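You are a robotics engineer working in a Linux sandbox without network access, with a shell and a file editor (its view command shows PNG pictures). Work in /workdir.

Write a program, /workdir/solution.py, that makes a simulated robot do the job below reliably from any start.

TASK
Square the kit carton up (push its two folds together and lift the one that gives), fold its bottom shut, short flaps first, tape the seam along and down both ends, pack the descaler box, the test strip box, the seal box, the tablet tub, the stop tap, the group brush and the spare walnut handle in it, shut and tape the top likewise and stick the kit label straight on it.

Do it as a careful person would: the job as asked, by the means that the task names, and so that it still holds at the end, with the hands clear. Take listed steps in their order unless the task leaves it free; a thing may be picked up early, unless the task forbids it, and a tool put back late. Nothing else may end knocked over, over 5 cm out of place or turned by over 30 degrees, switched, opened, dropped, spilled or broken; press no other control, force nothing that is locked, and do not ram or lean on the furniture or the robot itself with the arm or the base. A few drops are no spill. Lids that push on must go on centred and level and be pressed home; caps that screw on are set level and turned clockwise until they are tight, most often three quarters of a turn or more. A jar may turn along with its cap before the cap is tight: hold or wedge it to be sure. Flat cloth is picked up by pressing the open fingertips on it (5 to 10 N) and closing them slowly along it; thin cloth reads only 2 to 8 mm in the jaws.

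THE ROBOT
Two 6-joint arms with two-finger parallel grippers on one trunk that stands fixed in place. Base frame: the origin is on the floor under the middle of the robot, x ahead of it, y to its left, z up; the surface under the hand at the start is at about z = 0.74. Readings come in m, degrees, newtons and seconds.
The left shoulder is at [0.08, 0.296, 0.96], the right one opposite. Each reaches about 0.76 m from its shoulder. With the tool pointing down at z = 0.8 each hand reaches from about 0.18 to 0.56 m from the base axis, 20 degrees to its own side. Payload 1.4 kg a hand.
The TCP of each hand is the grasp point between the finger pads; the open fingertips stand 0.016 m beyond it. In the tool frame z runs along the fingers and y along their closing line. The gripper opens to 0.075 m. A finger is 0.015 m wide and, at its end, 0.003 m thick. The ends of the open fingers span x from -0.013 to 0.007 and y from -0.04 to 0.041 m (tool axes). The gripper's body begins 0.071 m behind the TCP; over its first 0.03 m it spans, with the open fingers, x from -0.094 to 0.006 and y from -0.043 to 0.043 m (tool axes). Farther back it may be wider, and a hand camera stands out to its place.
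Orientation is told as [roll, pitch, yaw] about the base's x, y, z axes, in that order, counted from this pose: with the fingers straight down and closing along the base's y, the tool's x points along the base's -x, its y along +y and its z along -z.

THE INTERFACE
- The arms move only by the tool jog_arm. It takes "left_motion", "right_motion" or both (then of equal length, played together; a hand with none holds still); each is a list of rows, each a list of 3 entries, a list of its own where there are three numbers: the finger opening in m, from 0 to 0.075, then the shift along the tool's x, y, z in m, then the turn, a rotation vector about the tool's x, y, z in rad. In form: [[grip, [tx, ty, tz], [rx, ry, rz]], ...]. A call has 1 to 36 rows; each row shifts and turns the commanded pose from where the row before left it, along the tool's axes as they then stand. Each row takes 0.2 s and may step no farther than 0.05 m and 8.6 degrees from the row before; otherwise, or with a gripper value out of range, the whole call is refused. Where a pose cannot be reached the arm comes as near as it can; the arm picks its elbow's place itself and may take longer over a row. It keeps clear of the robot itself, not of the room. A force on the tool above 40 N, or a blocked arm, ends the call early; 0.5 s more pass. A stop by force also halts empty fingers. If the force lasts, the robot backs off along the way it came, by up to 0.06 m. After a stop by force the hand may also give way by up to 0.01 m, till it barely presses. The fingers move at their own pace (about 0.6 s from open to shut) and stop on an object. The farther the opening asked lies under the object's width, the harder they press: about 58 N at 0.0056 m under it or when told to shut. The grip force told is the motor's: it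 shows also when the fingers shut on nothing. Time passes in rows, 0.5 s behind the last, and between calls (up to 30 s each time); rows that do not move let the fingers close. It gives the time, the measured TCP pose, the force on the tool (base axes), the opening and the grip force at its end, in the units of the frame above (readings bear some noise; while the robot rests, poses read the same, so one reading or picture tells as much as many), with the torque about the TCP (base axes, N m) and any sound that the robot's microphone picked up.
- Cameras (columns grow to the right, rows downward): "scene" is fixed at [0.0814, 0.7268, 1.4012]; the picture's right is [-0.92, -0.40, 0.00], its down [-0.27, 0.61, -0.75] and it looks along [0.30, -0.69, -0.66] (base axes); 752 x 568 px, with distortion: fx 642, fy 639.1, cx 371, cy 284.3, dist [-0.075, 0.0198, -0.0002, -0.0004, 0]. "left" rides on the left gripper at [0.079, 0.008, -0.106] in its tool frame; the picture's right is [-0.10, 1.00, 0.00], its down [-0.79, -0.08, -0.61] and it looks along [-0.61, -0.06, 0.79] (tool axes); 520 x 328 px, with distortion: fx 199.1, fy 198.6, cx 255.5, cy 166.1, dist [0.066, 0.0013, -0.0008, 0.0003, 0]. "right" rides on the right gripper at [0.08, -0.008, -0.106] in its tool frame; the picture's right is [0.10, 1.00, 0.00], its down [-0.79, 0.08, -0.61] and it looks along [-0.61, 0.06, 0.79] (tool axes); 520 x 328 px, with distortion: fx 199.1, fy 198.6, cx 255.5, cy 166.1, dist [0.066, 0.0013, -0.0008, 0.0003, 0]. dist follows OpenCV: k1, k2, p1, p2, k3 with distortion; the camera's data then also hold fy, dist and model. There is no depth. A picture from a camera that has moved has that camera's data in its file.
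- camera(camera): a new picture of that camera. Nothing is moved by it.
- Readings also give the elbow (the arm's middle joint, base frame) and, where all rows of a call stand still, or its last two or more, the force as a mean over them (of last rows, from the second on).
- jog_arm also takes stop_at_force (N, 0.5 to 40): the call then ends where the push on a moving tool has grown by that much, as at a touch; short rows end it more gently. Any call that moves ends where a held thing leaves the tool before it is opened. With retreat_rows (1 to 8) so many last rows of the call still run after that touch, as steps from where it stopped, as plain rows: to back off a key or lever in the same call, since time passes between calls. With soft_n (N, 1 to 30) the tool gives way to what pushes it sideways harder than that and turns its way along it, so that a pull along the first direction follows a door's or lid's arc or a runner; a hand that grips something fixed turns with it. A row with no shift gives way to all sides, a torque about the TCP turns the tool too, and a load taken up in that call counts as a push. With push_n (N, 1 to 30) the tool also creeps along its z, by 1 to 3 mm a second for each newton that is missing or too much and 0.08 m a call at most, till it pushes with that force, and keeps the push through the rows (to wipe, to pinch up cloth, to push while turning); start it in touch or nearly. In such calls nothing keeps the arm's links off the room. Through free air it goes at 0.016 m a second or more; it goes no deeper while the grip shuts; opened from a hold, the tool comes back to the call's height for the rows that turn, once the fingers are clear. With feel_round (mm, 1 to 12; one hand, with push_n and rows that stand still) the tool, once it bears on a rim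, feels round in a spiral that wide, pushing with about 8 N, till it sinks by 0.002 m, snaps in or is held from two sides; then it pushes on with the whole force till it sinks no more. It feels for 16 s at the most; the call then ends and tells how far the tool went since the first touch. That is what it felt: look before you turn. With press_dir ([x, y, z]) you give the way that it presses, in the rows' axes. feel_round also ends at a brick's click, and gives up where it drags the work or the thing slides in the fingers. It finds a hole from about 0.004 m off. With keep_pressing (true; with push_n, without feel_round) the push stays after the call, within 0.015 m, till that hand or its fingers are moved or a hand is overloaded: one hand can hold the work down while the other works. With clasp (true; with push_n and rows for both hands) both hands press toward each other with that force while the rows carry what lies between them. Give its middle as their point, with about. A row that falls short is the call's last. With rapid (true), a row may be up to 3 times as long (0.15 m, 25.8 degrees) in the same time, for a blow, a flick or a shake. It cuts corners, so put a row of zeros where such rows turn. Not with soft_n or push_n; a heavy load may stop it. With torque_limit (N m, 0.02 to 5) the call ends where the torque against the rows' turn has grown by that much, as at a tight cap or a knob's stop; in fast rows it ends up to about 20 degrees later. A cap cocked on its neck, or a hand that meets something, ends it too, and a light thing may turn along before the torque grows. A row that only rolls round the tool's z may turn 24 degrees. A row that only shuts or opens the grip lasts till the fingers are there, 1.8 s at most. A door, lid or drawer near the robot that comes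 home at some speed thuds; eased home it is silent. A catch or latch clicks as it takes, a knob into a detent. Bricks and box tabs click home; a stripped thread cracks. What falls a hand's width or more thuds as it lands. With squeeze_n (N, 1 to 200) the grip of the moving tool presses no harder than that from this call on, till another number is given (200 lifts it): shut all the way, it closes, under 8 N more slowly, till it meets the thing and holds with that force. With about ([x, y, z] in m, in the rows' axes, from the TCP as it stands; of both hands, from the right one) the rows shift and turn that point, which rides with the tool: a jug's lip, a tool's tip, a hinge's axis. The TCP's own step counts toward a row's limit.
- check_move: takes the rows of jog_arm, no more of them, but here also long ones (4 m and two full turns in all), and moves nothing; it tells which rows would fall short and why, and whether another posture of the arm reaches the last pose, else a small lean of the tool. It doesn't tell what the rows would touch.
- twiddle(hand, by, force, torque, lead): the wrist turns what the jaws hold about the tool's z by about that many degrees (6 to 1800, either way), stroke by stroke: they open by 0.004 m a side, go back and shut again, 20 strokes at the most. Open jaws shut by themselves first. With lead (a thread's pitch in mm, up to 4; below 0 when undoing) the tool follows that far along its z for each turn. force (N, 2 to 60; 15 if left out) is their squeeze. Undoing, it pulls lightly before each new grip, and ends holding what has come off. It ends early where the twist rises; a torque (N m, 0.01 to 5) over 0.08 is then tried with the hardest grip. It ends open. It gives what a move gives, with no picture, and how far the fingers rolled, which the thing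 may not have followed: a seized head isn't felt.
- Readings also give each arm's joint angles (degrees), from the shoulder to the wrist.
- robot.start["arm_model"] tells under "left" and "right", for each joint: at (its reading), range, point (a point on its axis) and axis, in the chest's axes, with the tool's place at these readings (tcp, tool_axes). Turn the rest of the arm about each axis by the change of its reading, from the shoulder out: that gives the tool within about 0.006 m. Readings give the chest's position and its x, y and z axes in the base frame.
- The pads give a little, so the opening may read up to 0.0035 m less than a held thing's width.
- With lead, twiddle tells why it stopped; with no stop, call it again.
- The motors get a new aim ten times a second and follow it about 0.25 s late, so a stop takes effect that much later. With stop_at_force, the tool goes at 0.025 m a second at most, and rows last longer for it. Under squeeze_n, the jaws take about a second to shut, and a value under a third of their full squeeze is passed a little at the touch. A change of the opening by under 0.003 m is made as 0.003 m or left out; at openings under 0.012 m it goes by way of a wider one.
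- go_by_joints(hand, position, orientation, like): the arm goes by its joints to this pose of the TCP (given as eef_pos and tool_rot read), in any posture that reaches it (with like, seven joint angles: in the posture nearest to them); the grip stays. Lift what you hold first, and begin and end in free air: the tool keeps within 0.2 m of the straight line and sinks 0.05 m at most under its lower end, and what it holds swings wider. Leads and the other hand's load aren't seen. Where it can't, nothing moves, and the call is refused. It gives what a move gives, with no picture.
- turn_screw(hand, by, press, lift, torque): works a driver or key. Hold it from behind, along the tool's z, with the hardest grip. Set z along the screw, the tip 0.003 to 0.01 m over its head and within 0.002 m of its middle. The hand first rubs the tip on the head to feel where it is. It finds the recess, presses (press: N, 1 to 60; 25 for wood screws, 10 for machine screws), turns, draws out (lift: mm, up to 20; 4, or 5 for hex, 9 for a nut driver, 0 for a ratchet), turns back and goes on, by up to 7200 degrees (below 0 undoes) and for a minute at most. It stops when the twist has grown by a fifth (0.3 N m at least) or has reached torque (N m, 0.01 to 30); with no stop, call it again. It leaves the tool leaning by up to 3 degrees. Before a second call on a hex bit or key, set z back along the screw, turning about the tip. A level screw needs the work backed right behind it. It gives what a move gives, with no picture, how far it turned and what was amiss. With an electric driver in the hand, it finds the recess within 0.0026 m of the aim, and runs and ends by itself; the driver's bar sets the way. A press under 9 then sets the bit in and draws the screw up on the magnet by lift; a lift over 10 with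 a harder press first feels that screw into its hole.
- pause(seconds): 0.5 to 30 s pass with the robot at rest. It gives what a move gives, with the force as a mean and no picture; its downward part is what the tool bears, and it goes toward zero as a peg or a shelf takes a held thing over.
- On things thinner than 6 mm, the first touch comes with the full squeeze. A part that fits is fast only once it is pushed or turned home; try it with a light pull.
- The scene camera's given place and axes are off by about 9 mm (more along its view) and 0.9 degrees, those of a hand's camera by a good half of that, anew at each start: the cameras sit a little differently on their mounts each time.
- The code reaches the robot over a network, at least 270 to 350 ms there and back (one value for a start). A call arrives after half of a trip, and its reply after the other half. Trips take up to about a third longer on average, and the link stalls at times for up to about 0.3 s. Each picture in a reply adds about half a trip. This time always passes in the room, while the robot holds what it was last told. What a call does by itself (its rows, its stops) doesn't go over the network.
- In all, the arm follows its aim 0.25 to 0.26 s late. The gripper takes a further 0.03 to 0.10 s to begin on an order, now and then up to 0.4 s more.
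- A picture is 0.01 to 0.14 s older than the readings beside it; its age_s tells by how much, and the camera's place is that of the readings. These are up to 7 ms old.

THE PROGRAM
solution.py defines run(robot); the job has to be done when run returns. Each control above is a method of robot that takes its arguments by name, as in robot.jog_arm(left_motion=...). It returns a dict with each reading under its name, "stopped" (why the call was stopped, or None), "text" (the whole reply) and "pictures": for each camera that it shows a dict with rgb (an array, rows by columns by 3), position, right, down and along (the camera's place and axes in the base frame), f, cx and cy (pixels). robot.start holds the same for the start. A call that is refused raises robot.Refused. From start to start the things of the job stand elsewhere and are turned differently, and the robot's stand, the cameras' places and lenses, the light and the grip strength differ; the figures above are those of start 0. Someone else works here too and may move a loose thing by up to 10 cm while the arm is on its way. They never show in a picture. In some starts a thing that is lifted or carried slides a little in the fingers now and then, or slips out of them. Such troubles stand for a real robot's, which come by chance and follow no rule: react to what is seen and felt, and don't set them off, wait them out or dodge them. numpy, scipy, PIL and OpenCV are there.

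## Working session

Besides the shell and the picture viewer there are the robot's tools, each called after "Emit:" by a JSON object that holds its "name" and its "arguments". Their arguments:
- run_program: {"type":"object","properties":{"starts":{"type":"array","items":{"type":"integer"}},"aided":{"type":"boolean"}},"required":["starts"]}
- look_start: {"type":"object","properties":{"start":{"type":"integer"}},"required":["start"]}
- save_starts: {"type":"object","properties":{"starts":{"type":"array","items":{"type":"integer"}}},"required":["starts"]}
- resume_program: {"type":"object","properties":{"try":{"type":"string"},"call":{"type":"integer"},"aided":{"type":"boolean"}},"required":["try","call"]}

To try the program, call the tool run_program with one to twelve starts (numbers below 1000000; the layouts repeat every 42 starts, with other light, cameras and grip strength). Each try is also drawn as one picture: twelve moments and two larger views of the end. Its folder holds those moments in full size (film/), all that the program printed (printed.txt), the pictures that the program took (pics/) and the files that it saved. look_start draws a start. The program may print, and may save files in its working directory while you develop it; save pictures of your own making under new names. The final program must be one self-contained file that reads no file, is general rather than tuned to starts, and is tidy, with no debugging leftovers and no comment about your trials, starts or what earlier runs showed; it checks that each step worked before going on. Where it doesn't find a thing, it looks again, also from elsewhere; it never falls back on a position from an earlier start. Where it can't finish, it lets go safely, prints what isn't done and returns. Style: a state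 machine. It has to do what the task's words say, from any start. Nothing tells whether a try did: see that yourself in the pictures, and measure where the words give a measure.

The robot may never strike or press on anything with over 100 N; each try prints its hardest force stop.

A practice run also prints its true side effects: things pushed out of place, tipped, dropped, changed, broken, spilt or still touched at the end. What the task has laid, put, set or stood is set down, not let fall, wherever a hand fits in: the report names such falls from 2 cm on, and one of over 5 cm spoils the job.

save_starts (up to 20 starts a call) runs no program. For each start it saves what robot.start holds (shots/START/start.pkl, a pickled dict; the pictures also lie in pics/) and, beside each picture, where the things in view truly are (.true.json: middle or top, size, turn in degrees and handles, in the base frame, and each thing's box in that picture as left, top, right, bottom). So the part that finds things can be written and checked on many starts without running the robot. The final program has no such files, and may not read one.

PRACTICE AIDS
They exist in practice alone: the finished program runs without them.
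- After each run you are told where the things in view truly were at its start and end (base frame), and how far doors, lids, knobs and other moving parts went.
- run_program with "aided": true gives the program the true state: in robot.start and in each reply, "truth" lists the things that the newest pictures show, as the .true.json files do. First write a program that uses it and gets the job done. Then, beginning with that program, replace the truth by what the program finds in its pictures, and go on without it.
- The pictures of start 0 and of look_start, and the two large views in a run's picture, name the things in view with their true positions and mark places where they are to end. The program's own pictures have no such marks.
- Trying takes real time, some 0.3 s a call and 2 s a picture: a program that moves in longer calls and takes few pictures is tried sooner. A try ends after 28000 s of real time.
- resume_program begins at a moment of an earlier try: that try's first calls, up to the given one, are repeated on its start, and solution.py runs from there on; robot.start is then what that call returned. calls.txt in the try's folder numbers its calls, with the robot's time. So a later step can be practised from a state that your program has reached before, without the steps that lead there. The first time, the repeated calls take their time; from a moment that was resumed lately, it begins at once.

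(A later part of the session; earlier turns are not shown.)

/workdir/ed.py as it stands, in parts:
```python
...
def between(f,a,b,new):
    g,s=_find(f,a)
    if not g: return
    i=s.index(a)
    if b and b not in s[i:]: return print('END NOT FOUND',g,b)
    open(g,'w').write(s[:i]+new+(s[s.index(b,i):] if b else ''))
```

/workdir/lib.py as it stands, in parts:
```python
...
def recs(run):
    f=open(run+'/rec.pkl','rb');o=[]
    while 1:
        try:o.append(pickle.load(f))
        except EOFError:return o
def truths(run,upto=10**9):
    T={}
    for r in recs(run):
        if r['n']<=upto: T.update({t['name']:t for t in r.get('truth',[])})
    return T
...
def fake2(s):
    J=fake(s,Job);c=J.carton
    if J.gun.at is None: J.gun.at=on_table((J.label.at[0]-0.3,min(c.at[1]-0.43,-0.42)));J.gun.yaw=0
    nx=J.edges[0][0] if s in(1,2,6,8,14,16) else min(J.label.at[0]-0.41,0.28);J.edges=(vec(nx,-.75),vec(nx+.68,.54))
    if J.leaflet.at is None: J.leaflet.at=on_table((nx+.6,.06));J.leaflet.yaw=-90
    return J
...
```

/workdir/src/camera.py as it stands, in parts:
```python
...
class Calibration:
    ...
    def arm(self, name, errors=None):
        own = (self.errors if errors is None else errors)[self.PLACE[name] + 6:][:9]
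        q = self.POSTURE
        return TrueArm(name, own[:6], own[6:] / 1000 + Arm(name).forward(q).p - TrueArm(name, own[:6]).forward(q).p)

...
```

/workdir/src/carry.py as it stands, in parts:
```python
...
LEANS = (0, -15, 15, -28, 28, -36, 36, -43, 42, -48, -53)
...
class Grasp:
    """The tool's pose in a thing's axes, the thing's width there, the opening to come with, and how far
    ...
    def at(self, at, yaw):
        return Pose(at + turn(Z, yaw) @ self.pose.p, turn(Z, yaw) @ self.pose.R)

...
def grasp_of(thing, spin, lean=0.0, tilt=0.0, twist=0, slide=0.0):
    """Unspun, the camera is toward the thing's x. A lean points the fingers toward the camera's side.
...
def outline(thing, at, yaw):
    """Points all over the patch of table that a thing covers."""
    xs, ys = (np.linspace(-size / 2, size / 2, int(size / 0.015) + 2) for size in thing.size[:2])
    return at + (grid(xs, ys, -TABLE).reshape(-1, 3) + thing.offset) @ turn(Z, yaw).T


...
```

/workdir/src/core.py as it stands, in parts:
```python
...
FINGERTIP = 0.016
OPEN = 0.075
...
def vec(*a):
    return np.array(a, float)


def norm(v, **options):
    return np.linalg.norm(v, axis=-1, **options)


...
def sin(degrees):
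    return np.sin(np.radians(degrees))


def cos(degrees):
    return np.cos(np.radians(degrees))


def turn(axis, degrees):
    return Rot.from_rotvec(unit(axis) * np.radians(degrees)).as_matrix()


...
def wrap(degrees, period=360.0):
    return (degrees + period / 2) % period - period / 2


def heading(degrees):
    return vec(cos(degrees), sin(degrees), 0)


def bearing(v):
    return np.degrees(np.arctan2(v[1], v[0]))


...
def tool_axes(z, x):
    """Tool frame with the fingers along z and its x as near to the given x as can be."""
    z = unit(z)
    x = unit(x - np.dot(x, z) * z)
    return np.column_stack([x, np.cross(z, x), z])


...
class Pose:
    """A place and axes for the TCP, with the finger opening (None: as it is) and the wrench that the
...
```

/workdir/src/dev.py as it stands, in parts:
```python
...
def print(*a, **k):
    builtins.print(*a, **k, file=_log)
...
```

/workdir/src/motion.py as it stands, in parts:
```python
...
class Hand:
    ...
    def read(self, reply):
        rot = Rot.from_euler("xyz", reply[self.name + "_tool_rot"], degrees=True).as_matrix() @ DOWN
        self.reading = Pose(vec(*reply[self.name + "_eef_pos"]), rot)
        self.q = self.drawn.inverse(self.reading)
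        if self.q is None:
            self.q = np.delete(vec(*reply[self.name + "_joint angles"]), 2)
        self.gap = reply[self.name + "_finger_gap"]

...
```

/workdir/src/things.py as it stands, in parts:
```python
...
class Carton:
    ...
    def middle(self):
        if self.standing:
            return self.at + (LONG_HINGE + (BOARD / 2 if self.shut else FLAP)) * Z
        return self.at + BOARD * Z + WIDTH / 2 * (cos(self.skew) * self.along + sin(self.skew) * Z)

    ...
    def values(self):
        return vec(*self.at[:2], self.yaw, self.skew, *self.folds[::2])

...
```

```bash
cd /workdir && cat src/dev.py; cat exp/g5.py exp/g6.py; cat lg.sh ov.sh; cat tmp/cm.py; cat lib.py | head -120
```

```text
import builtins, sys, pickle, os, traceback, time
_log = open("log.txt", "w", buffering=1)
def print(*a, **k):
    builtins.print(*a, **k, file=_log)
np.set_printoptions(suppress=True,linewidth=200,precision=4)
def start_no(): return int(os.path.basename(os.getcwd()).split('start')[-1].split('_')[0])
TRUTH={};FRESH=set();NCALL=[0]
def show(rig,tag="",*hands):
    s=f"{NCALL[0]} {rig.reply['time_s']:.0f}s {tag}"
    for h in hands:
        P=h.pose;s+=f" | {h.name[0]} {P.p.round(3)} off{((P.p-h.aim.p)*1000).round(0).astype(int)} {angle_between(P.R,h.aim.R):.0f}d g{h.gap*1000:.0f}"
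    print(s,rig.heard.strip(),parts());rig.heard=""
def theta():
    w=[TRUTH[n]['now'] if 'back' not in n else 180-TRUTH[n]['now'] for n in FRESH if n.endswith(' wall')]
    return w[0] if w else None
def parts():
    T=TRUTH;s=""
    if 'kit carton' in FRESH: t=T['kit carton'];s+=f"y{t['yaw']:.0f} t{t['tilt']:.0f} "
    if theta() is not None: s+=f"th={theta():.0f} "
    for n in sorted(FRESH):
        if 'flap' in n and abs(T[n]['now'])>=2: s+="".join(w[0] for w in n.split()[2:4])+f"={T[n]['now']:.0f} "
    return s
_rec=open("rec.pkl","wb");_take=Rig.take
def _dtake(self,reply):
    NCALL[0]+=1
    if 'truth' in reply: FRESH.clear();FRESH.update(t['name'] for t in reply['truth']);TRUTH.update({t['name']:t for t in reply['truth']})
    if 'out of reach' in reply['text']: print('!!',[l[:150] for l in reply['text'].split('\n') if 'out of reach' in l])
    r=_take(self,reply)
    pickle.dump(dict(n=NCALL[0],state={h.name:(h.pose.p,h.pose.R,h.aim.p,h.aim.R,h.torque) for h in self.hands.values()},**{k:v for k,v in reply.items() if k not in('pictures','text')}),_rec);_rec.flush()
    return r
Rig.take=_dtake
_play=Rig.play
def _dplay(self,paths,**o):
    for h,P in paths.items():
        k=[h.arm.reach(p) for p in P];i=int(np.argmin(k))
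        if k[i]<-4: print('!! reach',NCALL[0],h.name,i,len(P),round(k[i],1),P[i].p.round(3),None if k[i]==-50 else h.arm.inverse(P[i]).round())
    return _play(self,paths,**o)
Rig.play=_dplay
def dump_pictures(pics,name):
    pickle.dump([dict(p.__dict__) for p in pics],open(name,'wb'))
import types as _t
_M=sys.modules['sol']=_t.ModuleType('sol')
for _n,_c in list(globals().items()):
    if isinstance(_c,type) and _c.__module__==__name__: _c.__module__='sol';setattr(_M,_n,_c)
TN={'tape gun':'blue tape gun','label':'kit label'}
def thing_err(t):
    g=TRUTH.get(TN.get(t.name,t.name))
    if not g or t.at is None: return '?'
    e=(t.at-vec(*(g.get('handles') or [g['centre']])[0]))[:2]*1000
    return f"{e[0]:.0f},{e[1]:.0f},{wrap(t.yaw-g['yaw'],180)*(len(t.yaws)>1):.0f}"+(f" TILT{g['tilt']}" if g['tilt']>8 else '')
def carton_err(c):
    W=np.array([p[0] for p in c.panels()[::3]]);E=[]
    for n in ('kit carton','kit carton left wall','kit carton right wall','kit carton back wall'):
        if n in FRESH: d=W-TRUTH[n]['centre'];E.append(d[norm(d).argmin()]*1000)
    return f"{I(c.at[:2])} y{c.yaw:.0f} s{c.skew:.0f} f{c.folds[0]:.0f}/{c.folds[2]:.0f} err {np.mean(E,0).round().astype(int)} max {norm(E).max():.0f}" if E else f'{c.values} ?'
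def _wrap(cls,name,after):
    f=getattr(cls,name)
    def g(self,*a,**k):
        r=f(self,*a,**k);after(self,r,*a,**k);return r
    g.__name__=name;setattr(cls,name,g)
_fitted=Carton.fitted;LASTFIT=[[],0]
def _dfit(self,pictures):
    r=_fitted(self,pictures);LASTFIT[0]=pictures;r[0].__dict__['q']=r[1].agreement;return r
Carton.fitted=_dfit
_see=Watcher.see_carton
def _dsee(self):
    ex=[self.carton,*self.or_else];D=lambda c:{k:v for k,v in c.__dict__.items() if k!='q'}
    try: return _see(self)
    finally:
        print(f"{NCALL[0]} SEE q{self.carton.__dict__.get('q',0):.2f} n{len(LASTFIT[0])}",carton_err(self.carton),parts())
        pickle.dump(dict(pics=[dict(p.__dict__) for p in LASTFIT[0]],expected=[D(c) for c in ex],got=D(self.carton),truth={n:TRUTH[n] for n in FRESH}),open(f'see_{NCALL[0]}.pkl','wb'))
Watcher.see_carton=_dsee
FITS=[Fit(0)]
_wrap(Thing,'fit',lambda s,r,*a:FITS.append(r))
def lastq():
    f=max(FITS,key=lambda f:f.agreement*min(f.views,1));FITS[:]=[Fit(0)];return f'q{f.agreement:.2f} v{f.views:.1f}'
def _spot(self,r,t,pics,*a):
    q=lastq()
    if len(pics)<=10 or not r:
        print(f"{NCALL[0]} spot {t.name[-10:]} {r} {q} {thing_err(t)}")
        if len(pics)<=10: pickle.dump(dict(pics=[dict(p.__dict__) for p in pics],name=t.name,truth={n:TRUTH[n] for n in FRESH}),open(f'spot_{NCALL[0]}.pkl','wb'))
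_wrap(Watcher,'spot',_spot)
_wrap(Carrier,'take_up',lambda s,r,h,t,g:print(f"{NCALL[0]} took {r} {h.name[0]} z{g.pose.R[:,2].round(1)} tw{g.twist:.0f} gap{h.gap*1000:.0f}"))
_sd=Carrier.set_down
def _dsd(self,h,*a):
    t=h.holds[0];_sd(self,h,*a);print(f"{NCALL[0]} set {t.at[:2].round(2)} {thing_err(t)}",self.heard.strip());self.heard=''
Carrier.set_down=_dsd
for _n in 'slide break_open push_square roll steer fold_short crease_short bend_long press_long'.split():
    _wrap(Folder,_n,lambda s,r,*a,_n=_n,**k:show(s,_n))
def snapshot(job,state):
    d={k:v for k,v in job.__dict__.items() if k not in('robot','reply','step')}
    pickle.dump((d,state,NCALL[0],dict(TRUTH)),open(f'state_{NCALL[0]}_{state}.pkl','wb'))
def drive(robot,stop=None,resume=None,first=None,limit=150,troubles=7):
    job=Job(robot);state=job.survey
    if resume:
        if isinstance(resume,dict): resume=resume[start_no()]
        import glob
        d,name,NCALL[0],T=pickle.load(open(sorted(glob.glob('/workdir/runs/%s_start%d/state_%d_*.pkl'%(resume[0],start_no(),resume[1])),key=os.path.getmtime)[-1],'rb'));TRUTH.update(T)
        for new,old in zip([job.gun,job.label,job.leaflet]+job.items,[d['gun'],d['label'],d['leaflet']]+d['items']):
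            old.__dict__.update({k:v for k,v in new.__dict__.items() if k not in('at','yaw')})
        d.pop('troubles',0);d.pop('fit',0);d.pop('tape_votes',0)
        if 'or_else' not in d: d.pop('to_do')
        job.__dict__.update(d)
        for h in job.hands.values():
            if h.holds and h.holds[1]: h.holds[1].__dict__.setdefault('width',h.holds[0].width)
        name={'check_tape':'check_flaps'}.get(name,name) if resume[0]<='085' else name
        state=getattr(job,first or (resume[2] if len(resume)>2 else name))
        for h in job.hands.values(): h.__dict__.setdefault('unsure',False)
    count=[0,0]
    def step(state):
        print(f"== {NCALL[0]} {job.reply['time_s']:.0f}s {state.__name__}");snapshot(job,state.__name__)
        count[0]+=1;count[1]+=state.__name__=='recover'
        if state.__name__==stop or count[0]>limit or count[1]>troubles: return None
        def traced():
            try: return state()
            except (Trouble,robot.Refused): raise
            except Exception: print(traceback.format_exc()[-700:]);raise
        traced.__name__=state.__name__
        was=job.interrupted;nxt=Job.step(job,traced)
        if state==job.recover: job.interrupted=was
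        if state.__name__=='survey' and job.bench: print('edges',job.edges,'bench',job.bench.values[:3],carton_err(job.carton),[thing_err(t) for t in job.standing_about()])
        return nxt
    job.step=step
    if not job.work(state): print('GIVE UP');job.work(job.give_up)
    print('to do',job.to_do)
    return job
_wrap(Folder,'pin_down',lambda s,r,o,h:print(f'{NCALL[0]} pin {o:.3f} h{r*1000:.1f} off',((s.left.pose.p-s.left.aim.p)*1000).round().astype(int)))


def true_roller(rig):
    g=TRUTH.get('blue tape gun')
    if 'blue tape gun' not in FRESH or not g.get('handles'): return None
    G=rig.right.pose.R@rig.right.holds[1].pose.R.T;hp=vec(*g['handles'][0]);a=unit(G@vec(0.0937,0.0177,0));b=unit(vec(*g['centre'])-hp)
    return hp+Rot.from_rotvec(np.cross(a,b)).as_matrix()@G@(ROLLER*[1,1,0])
I=lambda v:' '.join(f'{x*1000:.0f}' for x in v)
_slog=open('stroke.txt','w',buffering=1)
def _stroke(s,r,along,up,pitch,push=0,down=0,pressing=None):
    print=lambda *a:builtins.print(*a,file=_slog)
    t=true_roller(s.rig);t='' if t is None else 'true '+I(seam_axes(s.carton)@(t-s.carton.top))
    w=TRUTH.get('kit carton') if 'kit carton' in FRESH else None
    c=I(seam_axes(s.carton)@(vec(*w['centre'])-s.carton.panels()[0][0])) if w and norm(vec(*w['centre'])-s.carton.panels()[0][0])<.08 else I(seam_axes(s.carton)@(vec(*w['centre'])-s.carton.panels()[6][0])) if w else ''
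    print(NCALL[0],f"[{I((along,up))}] a{pitch:.0f} H{push:.0f} V{down:.0f} at {I(r)} {t} g{s.rig.right.gap*1000:.0f} C {c}",s.rig.reply.get('heard') or '')
_wrap(Stroke,'to',_stroke)
def look_ends(job):
    if "DRY" in globals(): return
    c=job.carton
    for h in job.hands.values():
        if h.holds: continue
        P=[view_of(c.top-h.arm.side*0.1*c.along-0.02*Z,d,c.yaw+(0 if h.name=='left' else 180)+a,e,dip=26) for d in(.2,.16) for a in(0,-20,20,-40,40) for e in(40,50,30,60)]
        p,_=job.easiest(range(len(P)),lambda k:{h:[P[k]]},lambda k:k/2000,gap=OPEN);job.swing(h,P[p].opened(OPEN));job.pause(.5)
        cv2.imwrite(f'end_{NCALL[0]}_{h.name}.png',job.picture(h).rgb[::-1,::-1,::-1]);job.park(h)

def _confirm(t,r,p):
    print(f"{NCALL[0]} conf {t.name[-10:]} {r} {lastq()} {thing_err(t)}")
    if not r: pickle.dump(dict(pics=[dict(q.__dict__) for q in p],name=t.name,at=(t.at,t.yaw),truth={n:TRUTH[n] for n in FRESH}),open(f'conf_{NCALL[0]}.pkl','wb'))
_wrap(Thing,'confirm',_confirm)
_li=Packer.lower_in
def _dli(s,way):
    t,g=s.left.holds;_li(s,way);c=s.carton;A=np.array([c.along,c.across,Z]);T=TRUTH.get(t.name)
    print(NCALL[0],'inside',t.name[-10:],(I(A@(vec(*T['centre'])-c.at)),round(wrap(T['yaw']-c.yaw,180)),T['tilt']) if t.name in FRESH else '?',s.heard.strip());s.heard=''
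Packer.lower_in=_dli
_lg=Carrier.let_go
def _dlg(s,h,gap):
    if h.holds and norm(h.pose.p-h.aim.p)>0.006: show(s,'let go',h)
    _lg(s,h,gap)
Carrier.let_go=_dlg
def _label(s,tag):
    g=TRUTH.get('kit label');c=s.carton
    if g: print(NCALL[0],tag,I(np.array([c.along,c.across,Z])@(vec(*g['centre'])-c.top)),g['yaw'],g['foot_top_z'],parts()[:12])
for _n in 'peel_label lay_label wipe_label'.split(): _wrap(Labeller,_n,lambda s,r,*a,_n=_n:_label(s,_n))
_wrap(Labeller,'label_on_top',lambda s,r,p:print(NCALL[0],'label seen',r and (I(np.array([s.carton.along,s.carton.across])@(r[0]-s.carton.top)),round(r[1],1))))
VOTES=[];_ts=tape_shows
def tape_shows(pictures,*a):
    r=_ts(pictures,*a);VOTES.append(r);LASTFIT[0]=pictures;return r
def _th(s,r):
    print(NCALL[0],'tape',r,[''.join('.T'[int(v)] for v in V) for V in VOTES[-3:]],parts());P=LASTFIT[0]
    pickle.dump(dict(pics=[dict(p.__dict__) for p in P],expected=[],got=s.carton.__dict__,truth={n:TRUTH[n] for n in FRESH}),open(f'tape_{NCALL[0]}.pkl','wb'))
    cv2.imwrite(f'end_{NCALL[0]}.png',np.hstack([p.rgb[::-1,::-1,::-1] for p in P[:-1]] or [P[0].rgb]))
if 'DRY' not in globals(): _wrap(Taper,'tape_holds',_th)

_wrap(Rig,'anchor',lambda s,r,h:show(s,'ANCHOR',h))
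_tu=Carrier.take_up
def _dtu(s,h,t,g):
    print(f"{NCALL[0]} take {t.name[-10:]} {h.name[0]} at{t.at[:2].round(2)} el{h.arm.solve(g.at(t.at,t.yaw+g.twist))[2]:.0f} w{g.width*1000:.0f} lean{np.degrees(np.arcsin(g.pose.R[2,0])):.0f} tilt{np.degrees(np.arcsin(g.pose.R[2,1])):.0f}")
    return _tu(s,h,t,g)
Carrier.take_up=_dtu
_sg=Rig.set_grip
def _dsg(s,h,gap,**o):
    _sg(s,h,gap,**o)
    if gap==0 and 'squeeze_n' in o: show(s,'shut',h)
Rig.set_grip=_dsg
def run(robot):
    drive(robot)
def run(robot):
    job=drive(robot,resume={0:('081',314),2:('081',289),9:('081',331)},stop='take_gun',troubles=2,limit=10)
#!/bin/bash
# lg.sh RUN START [from call] [to call]: log without routine lines
awk -v a=${3:-0} -v b=${4:-99999} '{n=($1=="=="?$2:$1)} n+0>0{cur=n+0} cur>=a && cur<=b' /workdir/runs/$1_start$2/log.txt | grep -vE "${X:-conf .* True|took True| set \[|pin -?0}" | cut -c1-${W:-150}
#!/bin/bash
# ov.sh RUN START...: states and troubles in short
r=$1;shift
for s in "$@"; do echo -n "[$s] "; grep -E "^==|Trouble|Error|to do|GIVE" /workdir/runs/${r}_start$s/log.txt | sed -E 's/the move was stopped: stopped in row [0-9]+//; s/_flaps//; s/the force on the tool passed its limit at//; s/\(the readings.*//; s/; the commanded.*//' | awk '/^==/{if($4==l){n++}else{if(n>1)printf "x%d",n; printf " %s:%s",$2,$4;n=1};l=$4;next}{if(n>1)printf "x%d",n;n=0;l="";sub(/Trouble in [a-z_]*: */,"");printf " <%s>",substr($0,1,48)}END{print ""}' | sed -E 's/ 0:survey//' | cut -c1-${W:-900}; done
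"""cm.py RUN A B: true carton place per call"""
exec(open('/workdir/lib.py').read())
run=glob.glob('/workdir/runs/'+sys.argv[1])[0];a,b=int(sys.argv[2]),int(sys.argv[3]);last=None
for r in recs(run):
    if a<=r['n']<=b:
        T={t['name']:t for t in r.get('truth',[])};s=''
        for n in (sys.argv[4:] or ['kit carton']):
            if n in T: s+=f" {(np.array(T[n].get('handles',[T[n]['centre']])[0])*1000).round().astype(int)} y{T[n]['yaw']:.0f} t{T[n]['tilt']:.0f}"
        if s!=last: print(r['n'],s,*[f"{h[0]}{(r['state'][h][0]*1000).round().astype(int)} g{r[h+'_finger_gap']*1000:.0f}" for h in HANDS],r.get('heard') or '')
        last=s
import pickle,sys,time,json,glob,os
for _f in open('/workdir/src/ORDER').read().split(): exec(open(f'/workdir/src/{_f}').read())
np.set_printoptions(suppress=True,linewidth=200,precision=3)
def load_pics(f):
    out=[]
    for d in pickle.load(open(f,'rb')):
        p=Picture.__new__(Picture);p.__dict__.update(d);out.append(p)
    return out
def recs(run):
    f=open(run+'/rec.pkl','rb');o=[]
    while 1:
        try:o.append(pickle.load(f))
        except EOFError:return o
def truths(run,upto=10**9):
    T={}
    for r in recs(run):
        if r['n']<=upto: T.update({t['name']:t for t in r.get('truth',[])})
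    return T
def save(name,im): cv2.imwrite(f'/workdir/tmp/{name}.png',np.ascontiguousarray(im[...,::-1]).astype(np.uint8))
def old_survey(s):
    run=f'/workdir/runs/069_start{s}';Rr=[r for r in recs(run)];P=[]
    for d in pickle.load(open(run+'/survey.pkl','rb')):
        shot=dict(rgb=d['rgb'],f=d['focus'][0],fy=d['focus'][1],cx=d['centre'][0],cy=d['centre'][1],dist=d['dist'],position=d['place'],right=d['axes'][:,0],down=d['axes'][:,1],along=d['axes'][:,2])
        H={h:Hand(h,Rr[1]) for h in HANDS};h=None
        if d['name']!='scene':
            h=H[d['name']];R=d['axes']@d['mount'][1].T;h.reading=Pose(d['place']-R@d['mount'][0],R);h.q=d['q']
        p=Picture(shot,h)
        for o in H.values():
            if o is not h:
                if o.name=='left' or h is None or True: m,r=o.balls(o.arm.solve(Pose(vec(0.27,0.42*o.arm.side,0.99),DOWN)));p.hide(m[0],r)
        P.append(p)
    for n in('scene','left','right'):
        t=table_tone([p for p in P if p.name==n])
        for p in P:
            if p.name==n: classify(p,t)
    return P,truths(run,101)
COL=np.array([(120,200,160),(0,100,0),(0,60,255),(255,255,0),(255,120,0),(170,130,80),(150,150,0),(255,170,120),(255,0,0),(110,40,20),(0,0,0),(255,255,255),(160,160,160),(90,0,90)],np.uint8)
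class _R: pass
def fake(s,cls=None):
    """a job that knows layout s from truth"""
    sys.path.insert(0,'/workdir');from lay import things
    r=_R();r.start=pickle.load(open(f'/workdir/shots/{s}/start.pkl','rb'));J=(cls or Folder)(r);T=things(s)
    c=T['kit carton'];J.carton=Carton(on_table(c['centre']),c['yaw'])
    for t,n in [(J.gun,'blue tape gun'),(J.label,'kit label'),(J.leaflet,'leaflet')]+[(t,t.name) for t in J.items]:
        if n in T: t.at=on_table(T[n].get('handles',[T[n]['centre']])[0]);t.yaw=T[n]['yaw']
    nx={1:.23,2:.23,6:.28,8:.135,14:.23,16:.145}.get(s,.2);J.edges=(vec(nx,-.72),vec(nx+.68,.54))
    return J
def fake2(s):
    J=fake(s,Job);c=J.carton
    if J.gun.at is None: J.gun.at=on_table((J.label.at[0]-0.3,min(c.at[1]-0.43,-0.42)));J.gun.yaw=0
    nx=J.edges[0][0] if s in(1,2,6,8,14,16) else min(J.label.at[0]-0.41,0.28);J.edges=(vec(nx,-.75),vec(nx+.68,.54))
    if J.leaflet.at is None: J.leaflet.at=on_table((nx+.6,.06));J.leaflet.yaw=-90
    return J
def draw(J,zones=()):
    im=np.full((270,420,3),255,np.uint8);px=lambda P:np.int32(np.c_[180-P[:,1]*300,280-P[:,0]*300])
    hull=lambda b:cv2.convexHull(px(rim(b)))
    cv2.rectangle(im,*px(np.array(J.edges)).tolist(),(200,240,220),-1)
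    cv2.fillPoly(im,[hull(J.carton.block())],(210,170,120))
    for z in zones: cv2.polylines(im,[hull(z)],True,(150,150,150))
    for t,col in zip(J.items+[J.label,J.gun,J.leaflet],[(0,130,0),(255,120,0),(220,220,0),(0,80,255),(255,0,0),(0,0,0),(130,50,30),(180,180,180),(60,120,200),(220,220,220)]):
        if t.at is not None: cv2.fillPoly(im,[hull(t.block())],col)
    return im
def load_see(f):
    d=pickle.load(open(f,'rb'));P=[]
    for q in d['pics']:
        p=Picture.__new__(Picture);p.__dict__.update(q);P.append(p)
    d['pics']=P
    if 'got' in d: d['got']=Carton(**d['got']);d['expected']=[Carton(**e) for e in d['expected']]
    return d
def overlay(p,parts,col=(255,0,0),im=None,z=2):
    if im is None:
        im=cv2.resize(p.rgb,None,fx=z,fy=z,interpolation=cv2.INTER_CUBIC);h=cv2.resize(p.hidden,None,fx=z,fy=z,interpolation=cv2.INTER_NEAREST);im[h>0]//=2
    for part in parts: cv2.polylines(im,[cv2.convexHull(np.int32(((p.project(part)[0]+.5)*z-.5)*16))],True,col,1,cv2.LINE_AA,4)
    return im
def cerr(c,T):
    W=np.array([p[0] for p in c.panels()[::3]]);E=[]
    for n in ('kit carton','kit carton left wall','kit carton right wall','kit carton back wall'):
        if n in T: d=W-T[n]['centre'];E.append(d[norm(d).argmin()]*1000)
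    return np.array(E)
def load_state(f):
    import types
    M=sys.modules['sol']=types.ModuleType('sol');M.__dict__.update(globals());sys.modules['__main__'].Robot=_R
    d,name,n,T=pickle.load(open(glob.glob('/workdir/runs/'+f)[-1],'rb'));J=Job.__new__(Job);J.__dict__.update(d);return J,T
```

```bash
cd /workdir && W=1500 ./ov.sh 087 48 46 16; W=170 X="pin -?0" ./lg.sh 087 48 100 330 | grep -v '^!!' | head -70
```

```text
[48]  101:clear <the spare walnut handle could not be picked up> 270:recover 278:clear <the spare walnut handle could not be picked up> 364:recover 372:clear <the spare walnut handle could not be picked up> 454:recover 462:clear <the spare walnut handle could not be picked up> 547:recover 555:clear <the spare walnut handle could not be picked up> 634:recover 642:clear <the spare walnut handle could not be picked up> 726:recover <GIVE UP> 734:give_up 736:return_gunx2 763:withdraw <to do ['square the carton', 'fold and tape the b>
[46]  101:clear <the stop tap could not be picked up> 406:recover 414:clear <the stop tap could not be picked up> 530:recover 538:clear <the stop tap could not be picked up> 623:recover 631:clear <the stop tap could not be picked up> 751:recover 759:clear <the stop tap could not be picked up> 865:recover 873:clear <the stop tap could not be picked up> 965:recover <GIVE UP> 973:give_up 975:return_gunx2 999:withdraw <to do ['square the carton', 'fold and tape the b>
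[16]  101:clear <(left hand): the held thing left the tool> 195:recover 207:clear 283:place_flatx3 332:loosen 359:square 374:place_flat 381:stand_up 390:place_flat 396:fold_short 420:crease_short 441:bend_long 479:press_long 500:check 506:take_gun 517:tape_seam 582:lay_gun 590:check 596:take_gun 612:tape_seam 677:lay_gun 685:check 691:take_gun 702:tape_seam 768:lay_gun 776:check 782:take_gun 799:tape_seam <(right hand): the held thing left the tool> 800:recover 812:check 818:face_cartonx3 845:check_tape 852:turn_overx5 910:packx11 1100:fold_short 1122:crease_short 1140:bend_long 1176:press_long 1196:check 1202:take_gun 1216:tape_seam 1280:lay_gun <(right hand): the held thing left the tool> 1283:recover 1296:check 1302:face_cartonx2 1320:check_tape 1327:take_label 1344:stick_label 1353:rub_label 1376:return_gun <no way to put the tape gun back> 1376:recover 1384:return_gun <no way to put the tape gun back> 1384:recover 1392:return_gun <no way to put the tape gun back> 1392:recover 1400:return_gun <no way to put the tape gun back> 1400:recover 1408:return_gun <no way to put the tape gun back> 1408:recover <to do ['put the tape gun back']>
== 101 148s clear
101 take tape gun r at[ 0.4  -0.42] el100 w22 lean-15 tilt0
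105 conf tape gun True q0.75 v1.8 -3,1,1
111 176s shut | r [ 0.424 -0.414  0.768] off[1 0 5] 0d g22  y-90 t0 th=2 
113 took True r z[ 0.3 -0.  -1. ] tw0 gap22
119 set [ 0.38 -0.6 ] -4,-1,0 
119 take tablet tub l at[0.5  0.37] el79 w52 lean0 tilt0
122 conf tablet tub True q0.84 v1.0 -3,1,0
127 202s shut | l [0.504 0.366 0.773] off[-1  0 -1] 0d g51  y-90 t0 th=2 
129 took True l z[ 0.  0. -1.] tw0 gap51
134 set [0.32 0.55] -6,-1,0 
134 take  strip box l at[0.32 0.35] el128 w34 lean0 tilt0
137 conf  strip box True q0.78 v1.0 -2,-1,1
142 233s shut | l [0.328 0.344 0.759] off[ 1  0 -1] 0d g34  y-90 t0 th=2 
144 took True l z[ 0.  0. -1.] tw0 gap34
149 set [0.4  0.52] -4,2,0 
149 take seal box l at[0.47 0.27] el92 w50 lean0 tilt0
152 conf seal box False q0.83 v1.0 14,-59,2
156 spot seal box True q0.69 v2.0 -8,7,-0
156 took False l z[ 0.  0. -1.] tw0 gap72
156 take seal box l at[0.45 0.33] el102 w50 lean0 tilt0
159 conf seal box True q0.84 v1.0 -3,2,1
165 275s shut | l [0.453 0.328 0.763] off[ 0  0 -1] 0d g49  y-90 t0 th=2 
167 took True l z[ 0.  0. -1.] tw0 gap49
172 set [0.32 0.44] -4,2,0 
172 take stop tap l at[0.43 0.17] el94 w52 lean0 tilt0
175 conf stop tap True q0.72 v1.0 -3,0,-1
178 298s shut | l [0.426 0.172 0.758] off[-2 -1 -3] 0d g52  y-90 t0 th=2 
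180 took True l z[ 0.  0. -1.] tw0 gap52
186 set [0.43 0.45] -3,-0,-1 
186 take nut handle r at[ 0.7  -0.04] el48 w30 lean-48 tilt18
189 conf nut handle True q0.76 v1.0 -18,6,8
197 336s shut | r [ 0.657 -0.05   0.771] off[ 0 -1 -1] 0d g0  y-90 t0 th=2 
204 spot nut handle True q0.47 v1.9 1,4,4
204 took False r z[-0.7 -0.5 -0.6] tw0 gap75
204 take nut handle r at[ 0.71 -0.04] el51 w30 lean-43 tilt30
207 conf nut handle True q0.69 v1.0 -5,-2,4
215 360s shut | r [ 0.655 -0.059  0.775] off[1 1 2] 0d g0  y-90 t0 th=2 
222 spot nut handle True q0.53 v1.9 1,5,2
222 took False r z[ 0.5  0.7 -0.5] tw0 gap75
222 take nut handle r at[ 0.71 -0.04] el52 w30 lean-43 tilt30
225 conf nut handle True q0.69 v1.0 -4,-3,3
229 382s shut | r [ 0.655 -0.059  0.772] off[ 0  1 -1] 0d g0  y-90 t0 th=2 
236 spot nut handle True q0.48 v1.9 2,3,3
236 took False r z[ 0.5  0.7 -0.5] tw0 gap75
236 take nut handle r at[ 0.71 -0.04] el52 w30 lean-48 tilt18
239 conf nut handle True q0.66 v1.0 2,1,2
245 406s shut | r [ 0.664 -0.045  0.773] off[ 3 -1  1] 1d g0  y-90 t0 th=2 
252 spot nut handle True q0.50 v1.9 4,2,3
252 took False r z[ 0.7  0.5 -0.6] tw0 gap75
252 take nut handle r at[ 0.71 -0.04] el50 w30 lean-43 tilt30
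255 conf nut handle True q0.70 v1.0 -4,-2,5
263 431s shut | r [ 0.653 -0.059  0.769] off[-2  0 -4] 1d g0  y-90 t0 th=2 
270 spot nut handle True q0.52 v1.9 1,4,2
270 took False r z[ 0.5  0.7 -0.5] tw0 gap75
Trouble in clear: the spare walnut handle could not be picked up
== 270 439s recover
278 SEE q0.92 n3 462 29 y-89 s1 f0/0 err [-2  4 -2] max 6 y-90 t0 th=2 
== 278 451s clear
278 take nut handle r at[ 0.71 -0.04] el53 w30 lean-43 tilt30
282 conf nut handle True q0.69 v1.0 -4,-2,5
286 470s shut | r [ 0.654 -0.059  0.77 ] off[ 0  0 -3] 0d g0  y-90 t0 th=2 
293 spot nut handle True q0.53 v1.9 1,5,4
293 took False r z[ 0.5  0.7 -0.5] tw0 gap75
293 take nut handle r at[ 0.71 -0.04] el52 w30 lean-48 tilt18
296 conf nut handle True q0.66 v1.0 -1,1,4
303 495s shut | r [ 0.659 -0.045  0.772] off[2 0 0] 0d g0  th=2 
310 spot nut handle True q0.49 v1.9 2,3,2
310 took False r z[ 0.7  0.5 -0.6] tw0 gap75
310 take nut handle r at[ 0.71 -0.04] el54 w30 lean-43 tilt30
```

```bash
cd /workdir && cat tmp/r3.py; cat tmp/f5.py; cat lay.py; ls runs/087_start48 | head -50; ls runs/087_start48/film runs/087_start48/pics | head -30
```

```text
exec(open('lib.py').read())
def tu(s,h,t,g): s.log+=f' {h.name[0]}{t.name.split()[-2 if "box" in t.name else -1][:3]}'+('*' if g.twist else '')+('/%.0f'%np.degrees(np.arcsin(abs(g.pose.R[2,1]))) if abs(g.pose.R[2,1])>.1 else '')+('X' if g.width!=t.width else '')+('e%.0f'%e if (e:=h.arm.inverse(g.at(t.at,t.yaw+g.twist))[2])<50 else '');h.holds=(t,g);h.taken_from=(t.at,t.yaw);t.at=None;return True
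def sd(s,h,at,yaw): t=h.holds[0];t.at,t.yaw=at,yaw
Job.take_up=tu;Job.set_down=sd;Job.make_way=lambda *a:0;M=[]
for s in [int(a) for a in sys.argv[1:]] or range(20):
    J=fake2(s);J.log='';t0=time.time()
    try: J.plan_bench();J.clear()
    except Trouble as e: J.log+=' !! '+str(e)
    print(s,J.bench and J.bench.values[:3],J.log,f'{time.time()-t0:.0f}s',flush=True);im=draw(J,getattr(J,'keep_out',()));cv2.putText(im,str(s),(5,20),0,.6,(0,0,0),2);M.append(im)
save("a",np.vstack([np.hstack((M+[M[0]*0]*3)[i:i+4]) for i in range(0,len(M),4)]))
exec(open('/workdir/lib.py').read())
J=fake2(13);keep=J.items;h=J.left
for t in keep:
    for o in keep: o.at=None
    row=[]
    for rel in (0,20,40,60,75,90):
        best=0
        for d in np.arange(0.72,0.57,-0.012):
            t.at=on_table(h.arm.base+d*heading(-20));t.yaw=-20+rel
            if any(J.usable(h,t,(g for g in all_grasps(t,TILTS) if abs(g.pose.R[2,2])<0.93),0.002)[:1]): best=d;break
        row.append(best)
    print(t.name,np.round(row,3),flush=True)
import os,pickle,json,glob,numpy as np
def things(s):
    T={}
    for f in glob.glob(f'/workdir/shots/{s}/pics/*.true.json'):
        for t in json.load(open(f))['things']: T[t['name']]=t
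    if os.path.exists(f'/workdir/runs/069_start{s}'):
        f=open(f'/workdir/runs/069_start{s}/rec.pkl','rb')
        while 1:
            try: r=pickle.load(f)
            except EOFError: break
            for t in r.get('truth',[]): T.setdefault(t['name'],t)
    return T
ITEMS=['descaler box','test strip box','seal box','tablet tub','stop tap','group brush','spare walnut handle']
if __name__=='__main__':
    import cv2
    ims=[]
    for s in range(20):
        T=things(s);im=np.full((330,400,3),255,np.uint8)
        px=lambda p:(int(200-p[1]*330),int(325-p[0]*330))
        def rect(c,a,b,yaw,col,th=-1):
            u=np.array([np.cos(np.radians(yaw)),np.sin(np.radians(yaw))]);v=np.array([-u[1],u[0]]);c=np.array(c[:2])
            P=np.array([px(c+i*a/2*u+j*b/2*v) for i,j in((1,1),(1,-1),(-1,-1),(-1,1))])
            cv2.fillPoly(im,[P],col) if th<0 else cv2.polylines(im,[P],True,col,th)
        for x in np.arange(0,1,.1): cv2.line(im,px((x,-.6)),px((x,.6)),(230,230,230))
        for y in np.arange(-.6,.61,.1): cv2.line(im,px((0,y)),px((1,y)),(230,230,230))
        rect((0.03,0),0.26,0.9,0,(90,90,90))
        if 'kit carton' in T:
            t=T['kit carton'];y=t['yaw'];u=np.array([np.cos(np.radians(y)),np.sin(np.radians(y))])
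            rect(np.array(t['centre'][:2])+0.085*u,0.41,0.274,y,(120,170,210))
        for n,col in zip(ITEMS+['kit label','blue tape gun'],[(0,130,0),(0,120,255),(0,220,220),(255,80,0),(0,0,255),(0,0,0),(30,50,130),(180,180,180),(200,120,60)]):
            if n in T: t=T[n];rect(t['centre'],t['size'][0],t['size'][1],t['yaw'],col)
        cv2.putText(im,str(s),(5,20),0,.7,(0,0,0),2);ims.append(im)
    cv2.imwrite('/workdir/tmp/lay.png',np.vstack([np.hstack(ims[i:i+5]) for i in range(0,20,5)]))
calls.txt
conf_152.pkl
film
film.png
log.txt
pics
printed.txt
rec.pkl
see_278.pkl
see_372.pkl
see_462.pkl
see_555.pkl
see_642.pkl
see_734.pkl
solution.py
spot_156.pkl
spot_204.pkl
spot_222.pkl
spot_236.pkl
spot_252.pkl
spot_270.pkl
spot_293.pkl
spot_310.pkl
spot_330.pkl
spot_348.pkl
spot_364.pkl
spot_393.pkl
spot_410.pkl
spot_424.pkl
spot_440.pkl
spot_454.pkl
spot_481.pkl
spot_501.pkl
spot_515.pkl
spot_533.pkl
spot_547.pkl
spot_574.pkl
spot_588.pkl
spot_603.pkl
spot_617.pkl
spot_634.pkl
spot_661.pkl
spot_678.pkl
spot_692.pkl
spot_706.pkl
spot_726.pkl
spot_763.pkl
state_0_survey.pkl
state_101_clear.pkl
state_270_recover.pkl
runs/087_start48/film:
00_0s.png
01_69s.png
02_166s.png
03_363s.png
04_479s.png
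05_622s.png
06_727s.png
07_868s.png
08_992s.png
09_1081s.png
10_1144s.png
11_1187s.png

runs/087_start48/pics:
000_left.json
000_left.png
000_right.json
000_right.png
000_scene.json
000_scene.png
003_scene.json
003_scene.png
006_left.json
006_left.png
010_left.json
010_left.png
014_left.json
014_left.png
018_left.json
```

```bash
cd /workdir && cat > tmp/g48.py <<'E'
exec(open('/workdir/lib.py').read())
run='/workdir/runs/087_start48';R={r['n']:r for r in recs(run)}
for n in (197,215,229,245,263):
    T=truths(run,n);t=T['spare walnut handle'];p,Rr=R[n]['state']['right'][:2]
    c=vec(*t['centre']);u=heading(t['yaw'])
    print(n,t,sep=' ') if n==197 else 0
    print(n,'centre',c,'yaw',t['yaw'],'tip',p+.016*Rr[:,2],'in item axes',((p+.016*Rr[:,2]-c)@turn(Z,t['yaw'])*1000).round(),'x',Rr[:,0]@turn(Z,t['yaw']),'y',Rr[:,1]@turn(Z,t['yaw']),'z',Rr[:,2]@turn(Z,t['yaw']))
E
python3 tmp/g48.py; python3 tmp/cm.py 087_start48 186 230 'spare walnut handle' | head -20; ls runs/087_start48/pics | grep png | sed -n 40,60p
```

```text
197 {'name': 'spare walnut handle', 'centre': [0.71, -0.046, 0.754], 'size': [0.115, 0.032, 0.028], 'yaw': -17.0, 'tilt': 0, 'foot_top_z': [0.74, 0.768]}
197 centre [ 0.71  -0.046  0.754] yaw -17.0 tip [ 0.668 -0.044  0.762] in item axes [-40. -11.   8.] x [-0.665 -0.09  -0.741] y [-0.466  0.826  0.318] z [ 0.583  0.557 -0.591]
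215 centre [ 0.71  -0.046  0.754] yaw -19.0 tip [ 0.665 -0.05   0.766] in item axes [-41. -19.  12.] x [-0.73  -0.046 -0.682] y [-0.511  0.699  0.5  ] z [ 0.453  0.713 -0.534]
229 centre [ 0.71  -0.046  0.754] yaw -19.0 tip [ 0.665 -0.051  0.763] in item axes [-41. -19.   9.] x [-0.734 -0.031 -0.678] y [-0.495  0.709  0.502] z [ 0.465  0.704 -0.536]
245 centre [ 0.71  -0.045  0.754] yaw -19.0 tip [ 0.676 -0.041  0.764] in item axes [-33.  -7.  10.] x [-0.661 -0.014 -0.75 ] y [-0.378  0.87   0.317] z [ 0.648  0.494 -0.58 ]
263 centre [ 0.71  -0.045  0.754] yaw -19.0 tip [ 0.663 -0.05   0.76 ] in item axes [-43. -20.   6.] x [-0.735 -0.055 -0.675] y [-0.513  0.697  0.501] z [ 0.443  0.715 -0.541]
186  [710 -46 754] y-17 t0 l[425 456 836] g68 r[ 397 -593  838] g38 
199  [710 -46 754] y-19 t0 l[425 457 836] g68 r[657 -49 772] g52 
165_left.png
182_left.png
185_left.png
186_scene.png
189_left.png
207_left.png
222_right.png
238_right.png
239_scene.png
242_right.png
257_right.png
258_scene.png
261_right.png
272_right.png
273_scene.png
276_right.png
289_right.png
290_scene.png
293_right.png
308_right.png
309_scene.png
```

```bash
cd /workdir && cat > tmp/f6.py <<'E'
exec(open('/workdir/lib.py').read())
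for s in range(20):
    J=fake2(s);o=''
    for t in J.items:
        if t.at is None: o+=' ?'+t.name[:6];continue
        h=min(J.hands.values(),key=lambda h:norm((t.at-h.arm.base)[:2]));d=t.at-h.arm.base
        if norm(d[:2])>0.59: o+=f' | {t.name[-10:]} {t.at[:2].round(2)} d{norm(d[:2]):.3f} rel{wrap(t.yaw-bearing(d),180):.0f}'
    print(s,o)
print([k for k in truths('/workdir/runs/087_start19')])
E
python3 tmp/f6.py
```

```text
0 
1  | scaler box [0.67 0.22] d0.617 rel64 | nut handle [ 0.64 -0.07] d0.627 rel0
2  | nut handle [0.65 0.05] d0.641 rel-80
3  | roup brush [ 0.58 -0.02] d0.594 rel-62
4  | stop tap [ 0.69 -0.06] d0.678 rel68 | nut handle [0.69 0.12] d0.656 rel4
5  | nut handle [ 0.66 -0.13] d0.620 rel-60
6  | roup brush [0.68 0.19] d0.633 rel-2 | nut handle [ 0.71 -0.05] d0.698 rel-38
7  | nut handle [0.62 0.06] d0.612 rel-4
8 
9  | roup brush [ 0.62 -0.07] d0.605 rel65
10 
11  | nut handle [0.67 0.13] d0.630 rel72
12 
13  | seal box [0.71 0.14] d0.666 rel86 | roup brush [0.65 0.39] d0.598 rel-13 | nut handle [0.69 0.02] d0.687 rel-11
14  | roup brush [0.64 0.07] d0.628 rel31 | nut handle [ 0.64 -0.1 ] d0.611 rel-37
15  | roup brush [0.68 0.02] d0.676 rel-43
16 
17  | roup brush [ 0.59 -0.03] d0.593 rel21
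18  | nut handle [0.62 0.07] d0.606 rel-15
19  | nut handle [0.68 0.06] d0.666 rel-85
['kit carton', 'descaler box', 'kit carton inside', 'test strip box', 'seal box', 'tablet tub', 'stop tap', 'group brush', 'spare walnut handle', 'kit label', 'kit carton front bottom flap', 'kit carton back bottom flap', 'kit carton left bottom flap', 'kit carton left wall', 'kit carton back wall', 'kit carton front top flap', 'blue tape gun', 'kit carton back top flap', 'kit carton left top flap', 'leaflet', 'label feeder', 'kit carton right wall', 'kit carton right top flap', 'kit carton right bottom flap']
```

```bash
cd /workdir && W=170 X="pin -?0" ./lg.sh 087 46 100 420 | grep -v '^!!' | grep -A40 -m1 "take stop tap" | head -40; cat > tmp/v1.py <<'E'
exec(open('/workdir/lib.py').read())
fs=sorted(glob.glob('/workdir/runs/087_start46/spot_*.pkl'),key=os.path.getmtime)
print([f.split('_')[-1] for f in fs])
E
python3 tmp/v1.py; ls runs/087_start46/pics | grep -E "(left|right).png" | sed -n 34,60p | tr '\n' ' '
```

```text
184 take stop tap r at[ 0.69 -0.06] el57 w52 lean-53 tilt0
187 conf stop tap True q0.73 v1.0 -2,1,-0
192 320s shut | r [ 0.67  -0.058  0.775] off[ 1  0 -1] 0d g39  y-89 t0 th=2 
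200 spot stop tap True q0.67 v1.0 -1,4,2
200 took False r z[-0.  -0.8 -0.6] tw0 gap74
200 take stop tap r at[ 0.69 -0.05] el60 w52 lean-53 tilt0
203 conf stop tap True q0.70 v1.0 -2,1,4
207 342s shut | r [ 0.67  -0.06   0.776] off[-1  0  0] 0d g0  y-89 t0 th=2 
214 spot stop tap True q0.64 v1.0 -1,3,1
214 took False r z[-0.  -0.8 -0.6] tw10 gap75
214 take stop tap l at[ 0.7  -0.03] el41 w52 lean-53 tilt0
218 conf stop tap True q0.71 v1.0 -1,1,-2
227 374s shut | l [ 0.677 -0.025  0.774] off[-2  2 -2] 1d g0  y-89 t0 th=2 
234 spot stop tap True q0.65 v2.0 -1,5,5
234 took False l z[-0.  -0.8 -0.6] tw-10 gap75
234 take stop tap r at[ 0.7  -0.04] el46 w52 lean-53 tilt0
238 conf stop tap True q0.74 v1.0 -3,2,-2
248 408s shut | r [ 0.672 -0.039  0.773] off[-1 -2 -3] 0d g0  y-89 t0 th=2 
255 spot stop tap True q0.63 v2.0 -2,2,4
255 took False r z[-0.  -0.8 -0.6] tw0 gap74
255 take stop tap r at[ 0.7  -0.04] el54 w52 lean-53 tilt0
258 conf stop tap True q0.69 v1.0 -2,4,-3
268 433s shut | r [ 0.676 -0.041  0.772] off[ 1 -3 -4] 1d g0  y-89 t0 th=2 
275 spot stop tap True q0.62 v2.0 -2,1,4
275 took False r z[-0.  -0.8 -0.6] tw10 gap75
275 take stop tap l at[ 0.71 -0.02] el41 w52 lean-53 tilt-6
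279 conf stop tap True q0.69 v1.0 -2,-1,4
289 467s shut | l [ 0.691 -0.007  0.776] off[ 1 -1 -1] 1d g0  y-89 t0 th=2 
296 spot stop tap True q0.62 v2.0 -2,1,5
296 took False l z[-0.2 -0.8 -0.6] tw-10 gap75
296 take stop tap l at[ 0.7  -0.03] el42 w52 lean-53 tilt-6
299 conf stop tap True q0.68 v1.0 -2,-2,3
307 491s shut | l [ 0.684 -0.019  0.77 ] off[-1  2 -6] 1d g0  y-89 t0 th=2 
314 spot stop tap True q0.65 v2.0 -2,4,4
314 took False l z[-0.2 -0.8 -0.6] tw-10 gap75
314 take stop tap l at[ 0.71 -0.05] el31 w52 lean-53 tilt-6
317 conf stop tap True q0.68 v1.0 -1,-1,8
331 spot stop tap True q0.65 v2.0 -2,4,5
331 took False l z[-0.2 -0.8 -0.6] tw-10 gap75
331 take stop tap l at[ 0.71 -0.05] el30 w52 lean-53 tilt-6
['200.pkl', '214.pkl', '234.pkl', '255.pkl', '275.pkl', '296.pkl', '314.pkl', '331.pkl', '350.pkl', '370.pkl', '387.pkl', '406.pkl', '433.pkl', '450.pkl', '466.pkl', '481.pkl', '497.pkl', '512.pkl', '530.pkl', '555.pkl', '570.pkl', '588.pkl', '604.pkl', '623.pkl', '649.pkl', '665.pkl', '680.pkl', '698.pkl', '718.pkl', '736.pkl', '751.pkl', '778.pkl', '796.pkl', '815.pkl', '832.pkl', '848.pkl', '865.pkl', '892.pkl', '910.pkl', '928.pkl', '947.pkl', '965.pkl', '999.pkl']
105_right.png 109_right.png 112_right.png 116_right.png 119_right.png 123_right.png 128_right.png 149_left.png 166_left.png 184_left.png 206_left.png 221_right.png 234_right.png 239_right.png 250_right.png 255_left.png 271_left.png 276_right.png 293_right.png 297_right.png 314_right.png 319_left.png 336_left.png 340_left.png 354_left.png 358_left.png 371_left.png 
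```

```bash
cd /workdir && cat ed.py && python3 - <<'E'
from ed import *
between('carry','def grasp_of(','def outline(','''def grasp_of(thing, spin, lean=0.0, tilt=0.0, twist=0, slide=0.0):
    """Unspun, the camera is toward the thing's x. A lean points the fingers toward the camera's side, and a slide
    shifts them that way. A tilt points them sideways; the lower finger then slides over the table as the jaws shut."""
    R = turn(Z, spin) @ turn(X, tilt) @ turn(Y, -lean) @ tool_axes(-Z, X)
    width = thing.size[0] if spin % 180 == 90 else thing.width
    twist = twist * np.interp(width, (0.013, 0.03, 0.05, 0.06), (40, 30, 12, 0))
    corner = max(-0.007 * R[2, 0], 0.013 * R[2, 0])
    tip = max(corner + width / 2 * abs(sin(tilt)) if tilt else max(corner + 0.003, thing.hold[1]), 0.034 - R[2] @ vec(0.085, 0, -0.128))
    height = tip - FINGERTIP * R[2, 2]
    aside = (min(thing.size[2], width) / 2 - height) * np.tan(np.radians(tilt))
    gap = min((width + 0.02 * abs(sin(twist)) / cos(lean) ** 2) / cos(twist) + 0.022, OPEN)
    pose = Pose(vec(thing.hold[0], 0, height) + turn(Z, spin) @ vec(slide, aside, 0), R)
    return Grasp(pose, width, gap, twist, tip - corner < thing.hold[1] + 0.2 * width)


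def square_grasps(thing, leans):
    spins = range(0, 360, 30 if len(thing.yaws) == 1 else 180)
    return (grasp for lean in leans for spin in spins if (grasp := grasp_of(thing, spin, lean)).deep)


def all_grasps(thing, tilts):
    """The plainest first. Short things can also be taken by their ends, and leaning fingers stay short of the middle."""
    round_, rated = len(thing.yaws) == 1, []
    for spin in range(0, 360, 30 if round_ else 90 if thing.size[0] < 0.062 else 180):
        crosswise = spin % 180 == 90 and not round_
        end = 0.0 if round_ else thing.size[int(crosswise)] / 2 + thing.hold[0] * cos(spin)
        slides = [0.0] + [share * (0.008 - end) for share in (0.5, 1) if end]
        rated += [(abs(lean) + 1.5 * abs(tilt) + 30 * abs(twist) - 900 * slide + 35 * crosswise, (spin, lean, tilt, twist, slide))
                  for lean, tilt, twist, slide in product(LEANS, tilts, (0,) if round_ else (0, -1, 1), slides)
                  if abs(tilt) <= thing.tilt and (lean < -25 or not slide)]
    return (grasp for _, way in sorted(rated) if (grasp := grasp_of(thing, *way)).deep)


''')
E
grep -n "grasp_of\|\.twist\|Grasp(" src/*.py | grep -v "^src/dev"
```

```text
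import glob
def _find(f,a):
    f=f.replace('src/','').replace('.py','')
    for g in ['/workdir/src/'+f+'.py']+glob.glob('/workdir/src/*.py'):
        s=open(g).read()
        if a in s: return g,s
    print('NOT FOUND',f,a[:70]);return None,None
def sub(f,a,b):
    g,s=_find(f,a)
    if g and s.count(a)>1: print('MANY',g,a[:70])
    elif g: open(g,'w').write(s.replace(a,b))
def between(f,a,b,new):
    g,s=_find(f,a)
    if not g: return
    i=s.index(a)
    if b and b not in s[i:]: return print('END NOT FOUND',g,b)
    open(g,'w').write(s[:i]+new+(s[s.index(b,i):] if b else ''))
src/carry.py:27:def grasp_of(thing, spin, lean=0.0, tilt=0.0, twist=0, slide=0.0):
src/carry.py:39:    return Grasp(pose, width, gap, twist, tip - corner < thing.hold[1] + 0.2 * width)
src/carry.py:44:    return (grasp for lean in leans for spin in spins if (grasp := grasp_of(thing, spin, lean)).deep)
src/carry.py:57:    return (grasp for _, way in sorted(rated) if (grasp := grasp_of(thing, *way)).deep)
src/carry.py:86:            q = hand.arm.inverse(grasp.at(thing.at, thing.yaw + grasp.twist))
src/carry.py:87:            return q is not None and (q[2] - 30) / 3000 > least and self.grasp_ease(hand, thing, grasp, thing.at, thing.yaw + grasp.twist) > least
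src/carry.py:103:        above = lambda share=1.0: hovering(grasp.at(thing.at, thing.yaw + grasp.twist), share).opened(grasp.gap)
src/carry.py:130:        hand.holds, hand.held, hand.taken_from = (thing, grasp), balls_of(thing, grasp), (thing.at, thing.yaw + grasp.twist)
src/carry.py:168:            needs = [min(0.008, self.grasp_ease(hand, thing, grasp, thing.at, thing.yaw + grasp.twist) - 0.001) for grasp in grasps]
src/job.py:96:        grasps = [grasp_of(gun, 180, lean, slide=-0.015 - 0.008 * (lean > 0)) for lean in (-15, -5, -25, 8, 13, 18)]
src/job.py:97:        grasps += [grasp_of(gun, 0, lean, slide=-0.015) for lean in (6, 18, 28)]
src/tape.py:9:    return replace(grasp_of(gun, 0, 6), gap=0.06)
```

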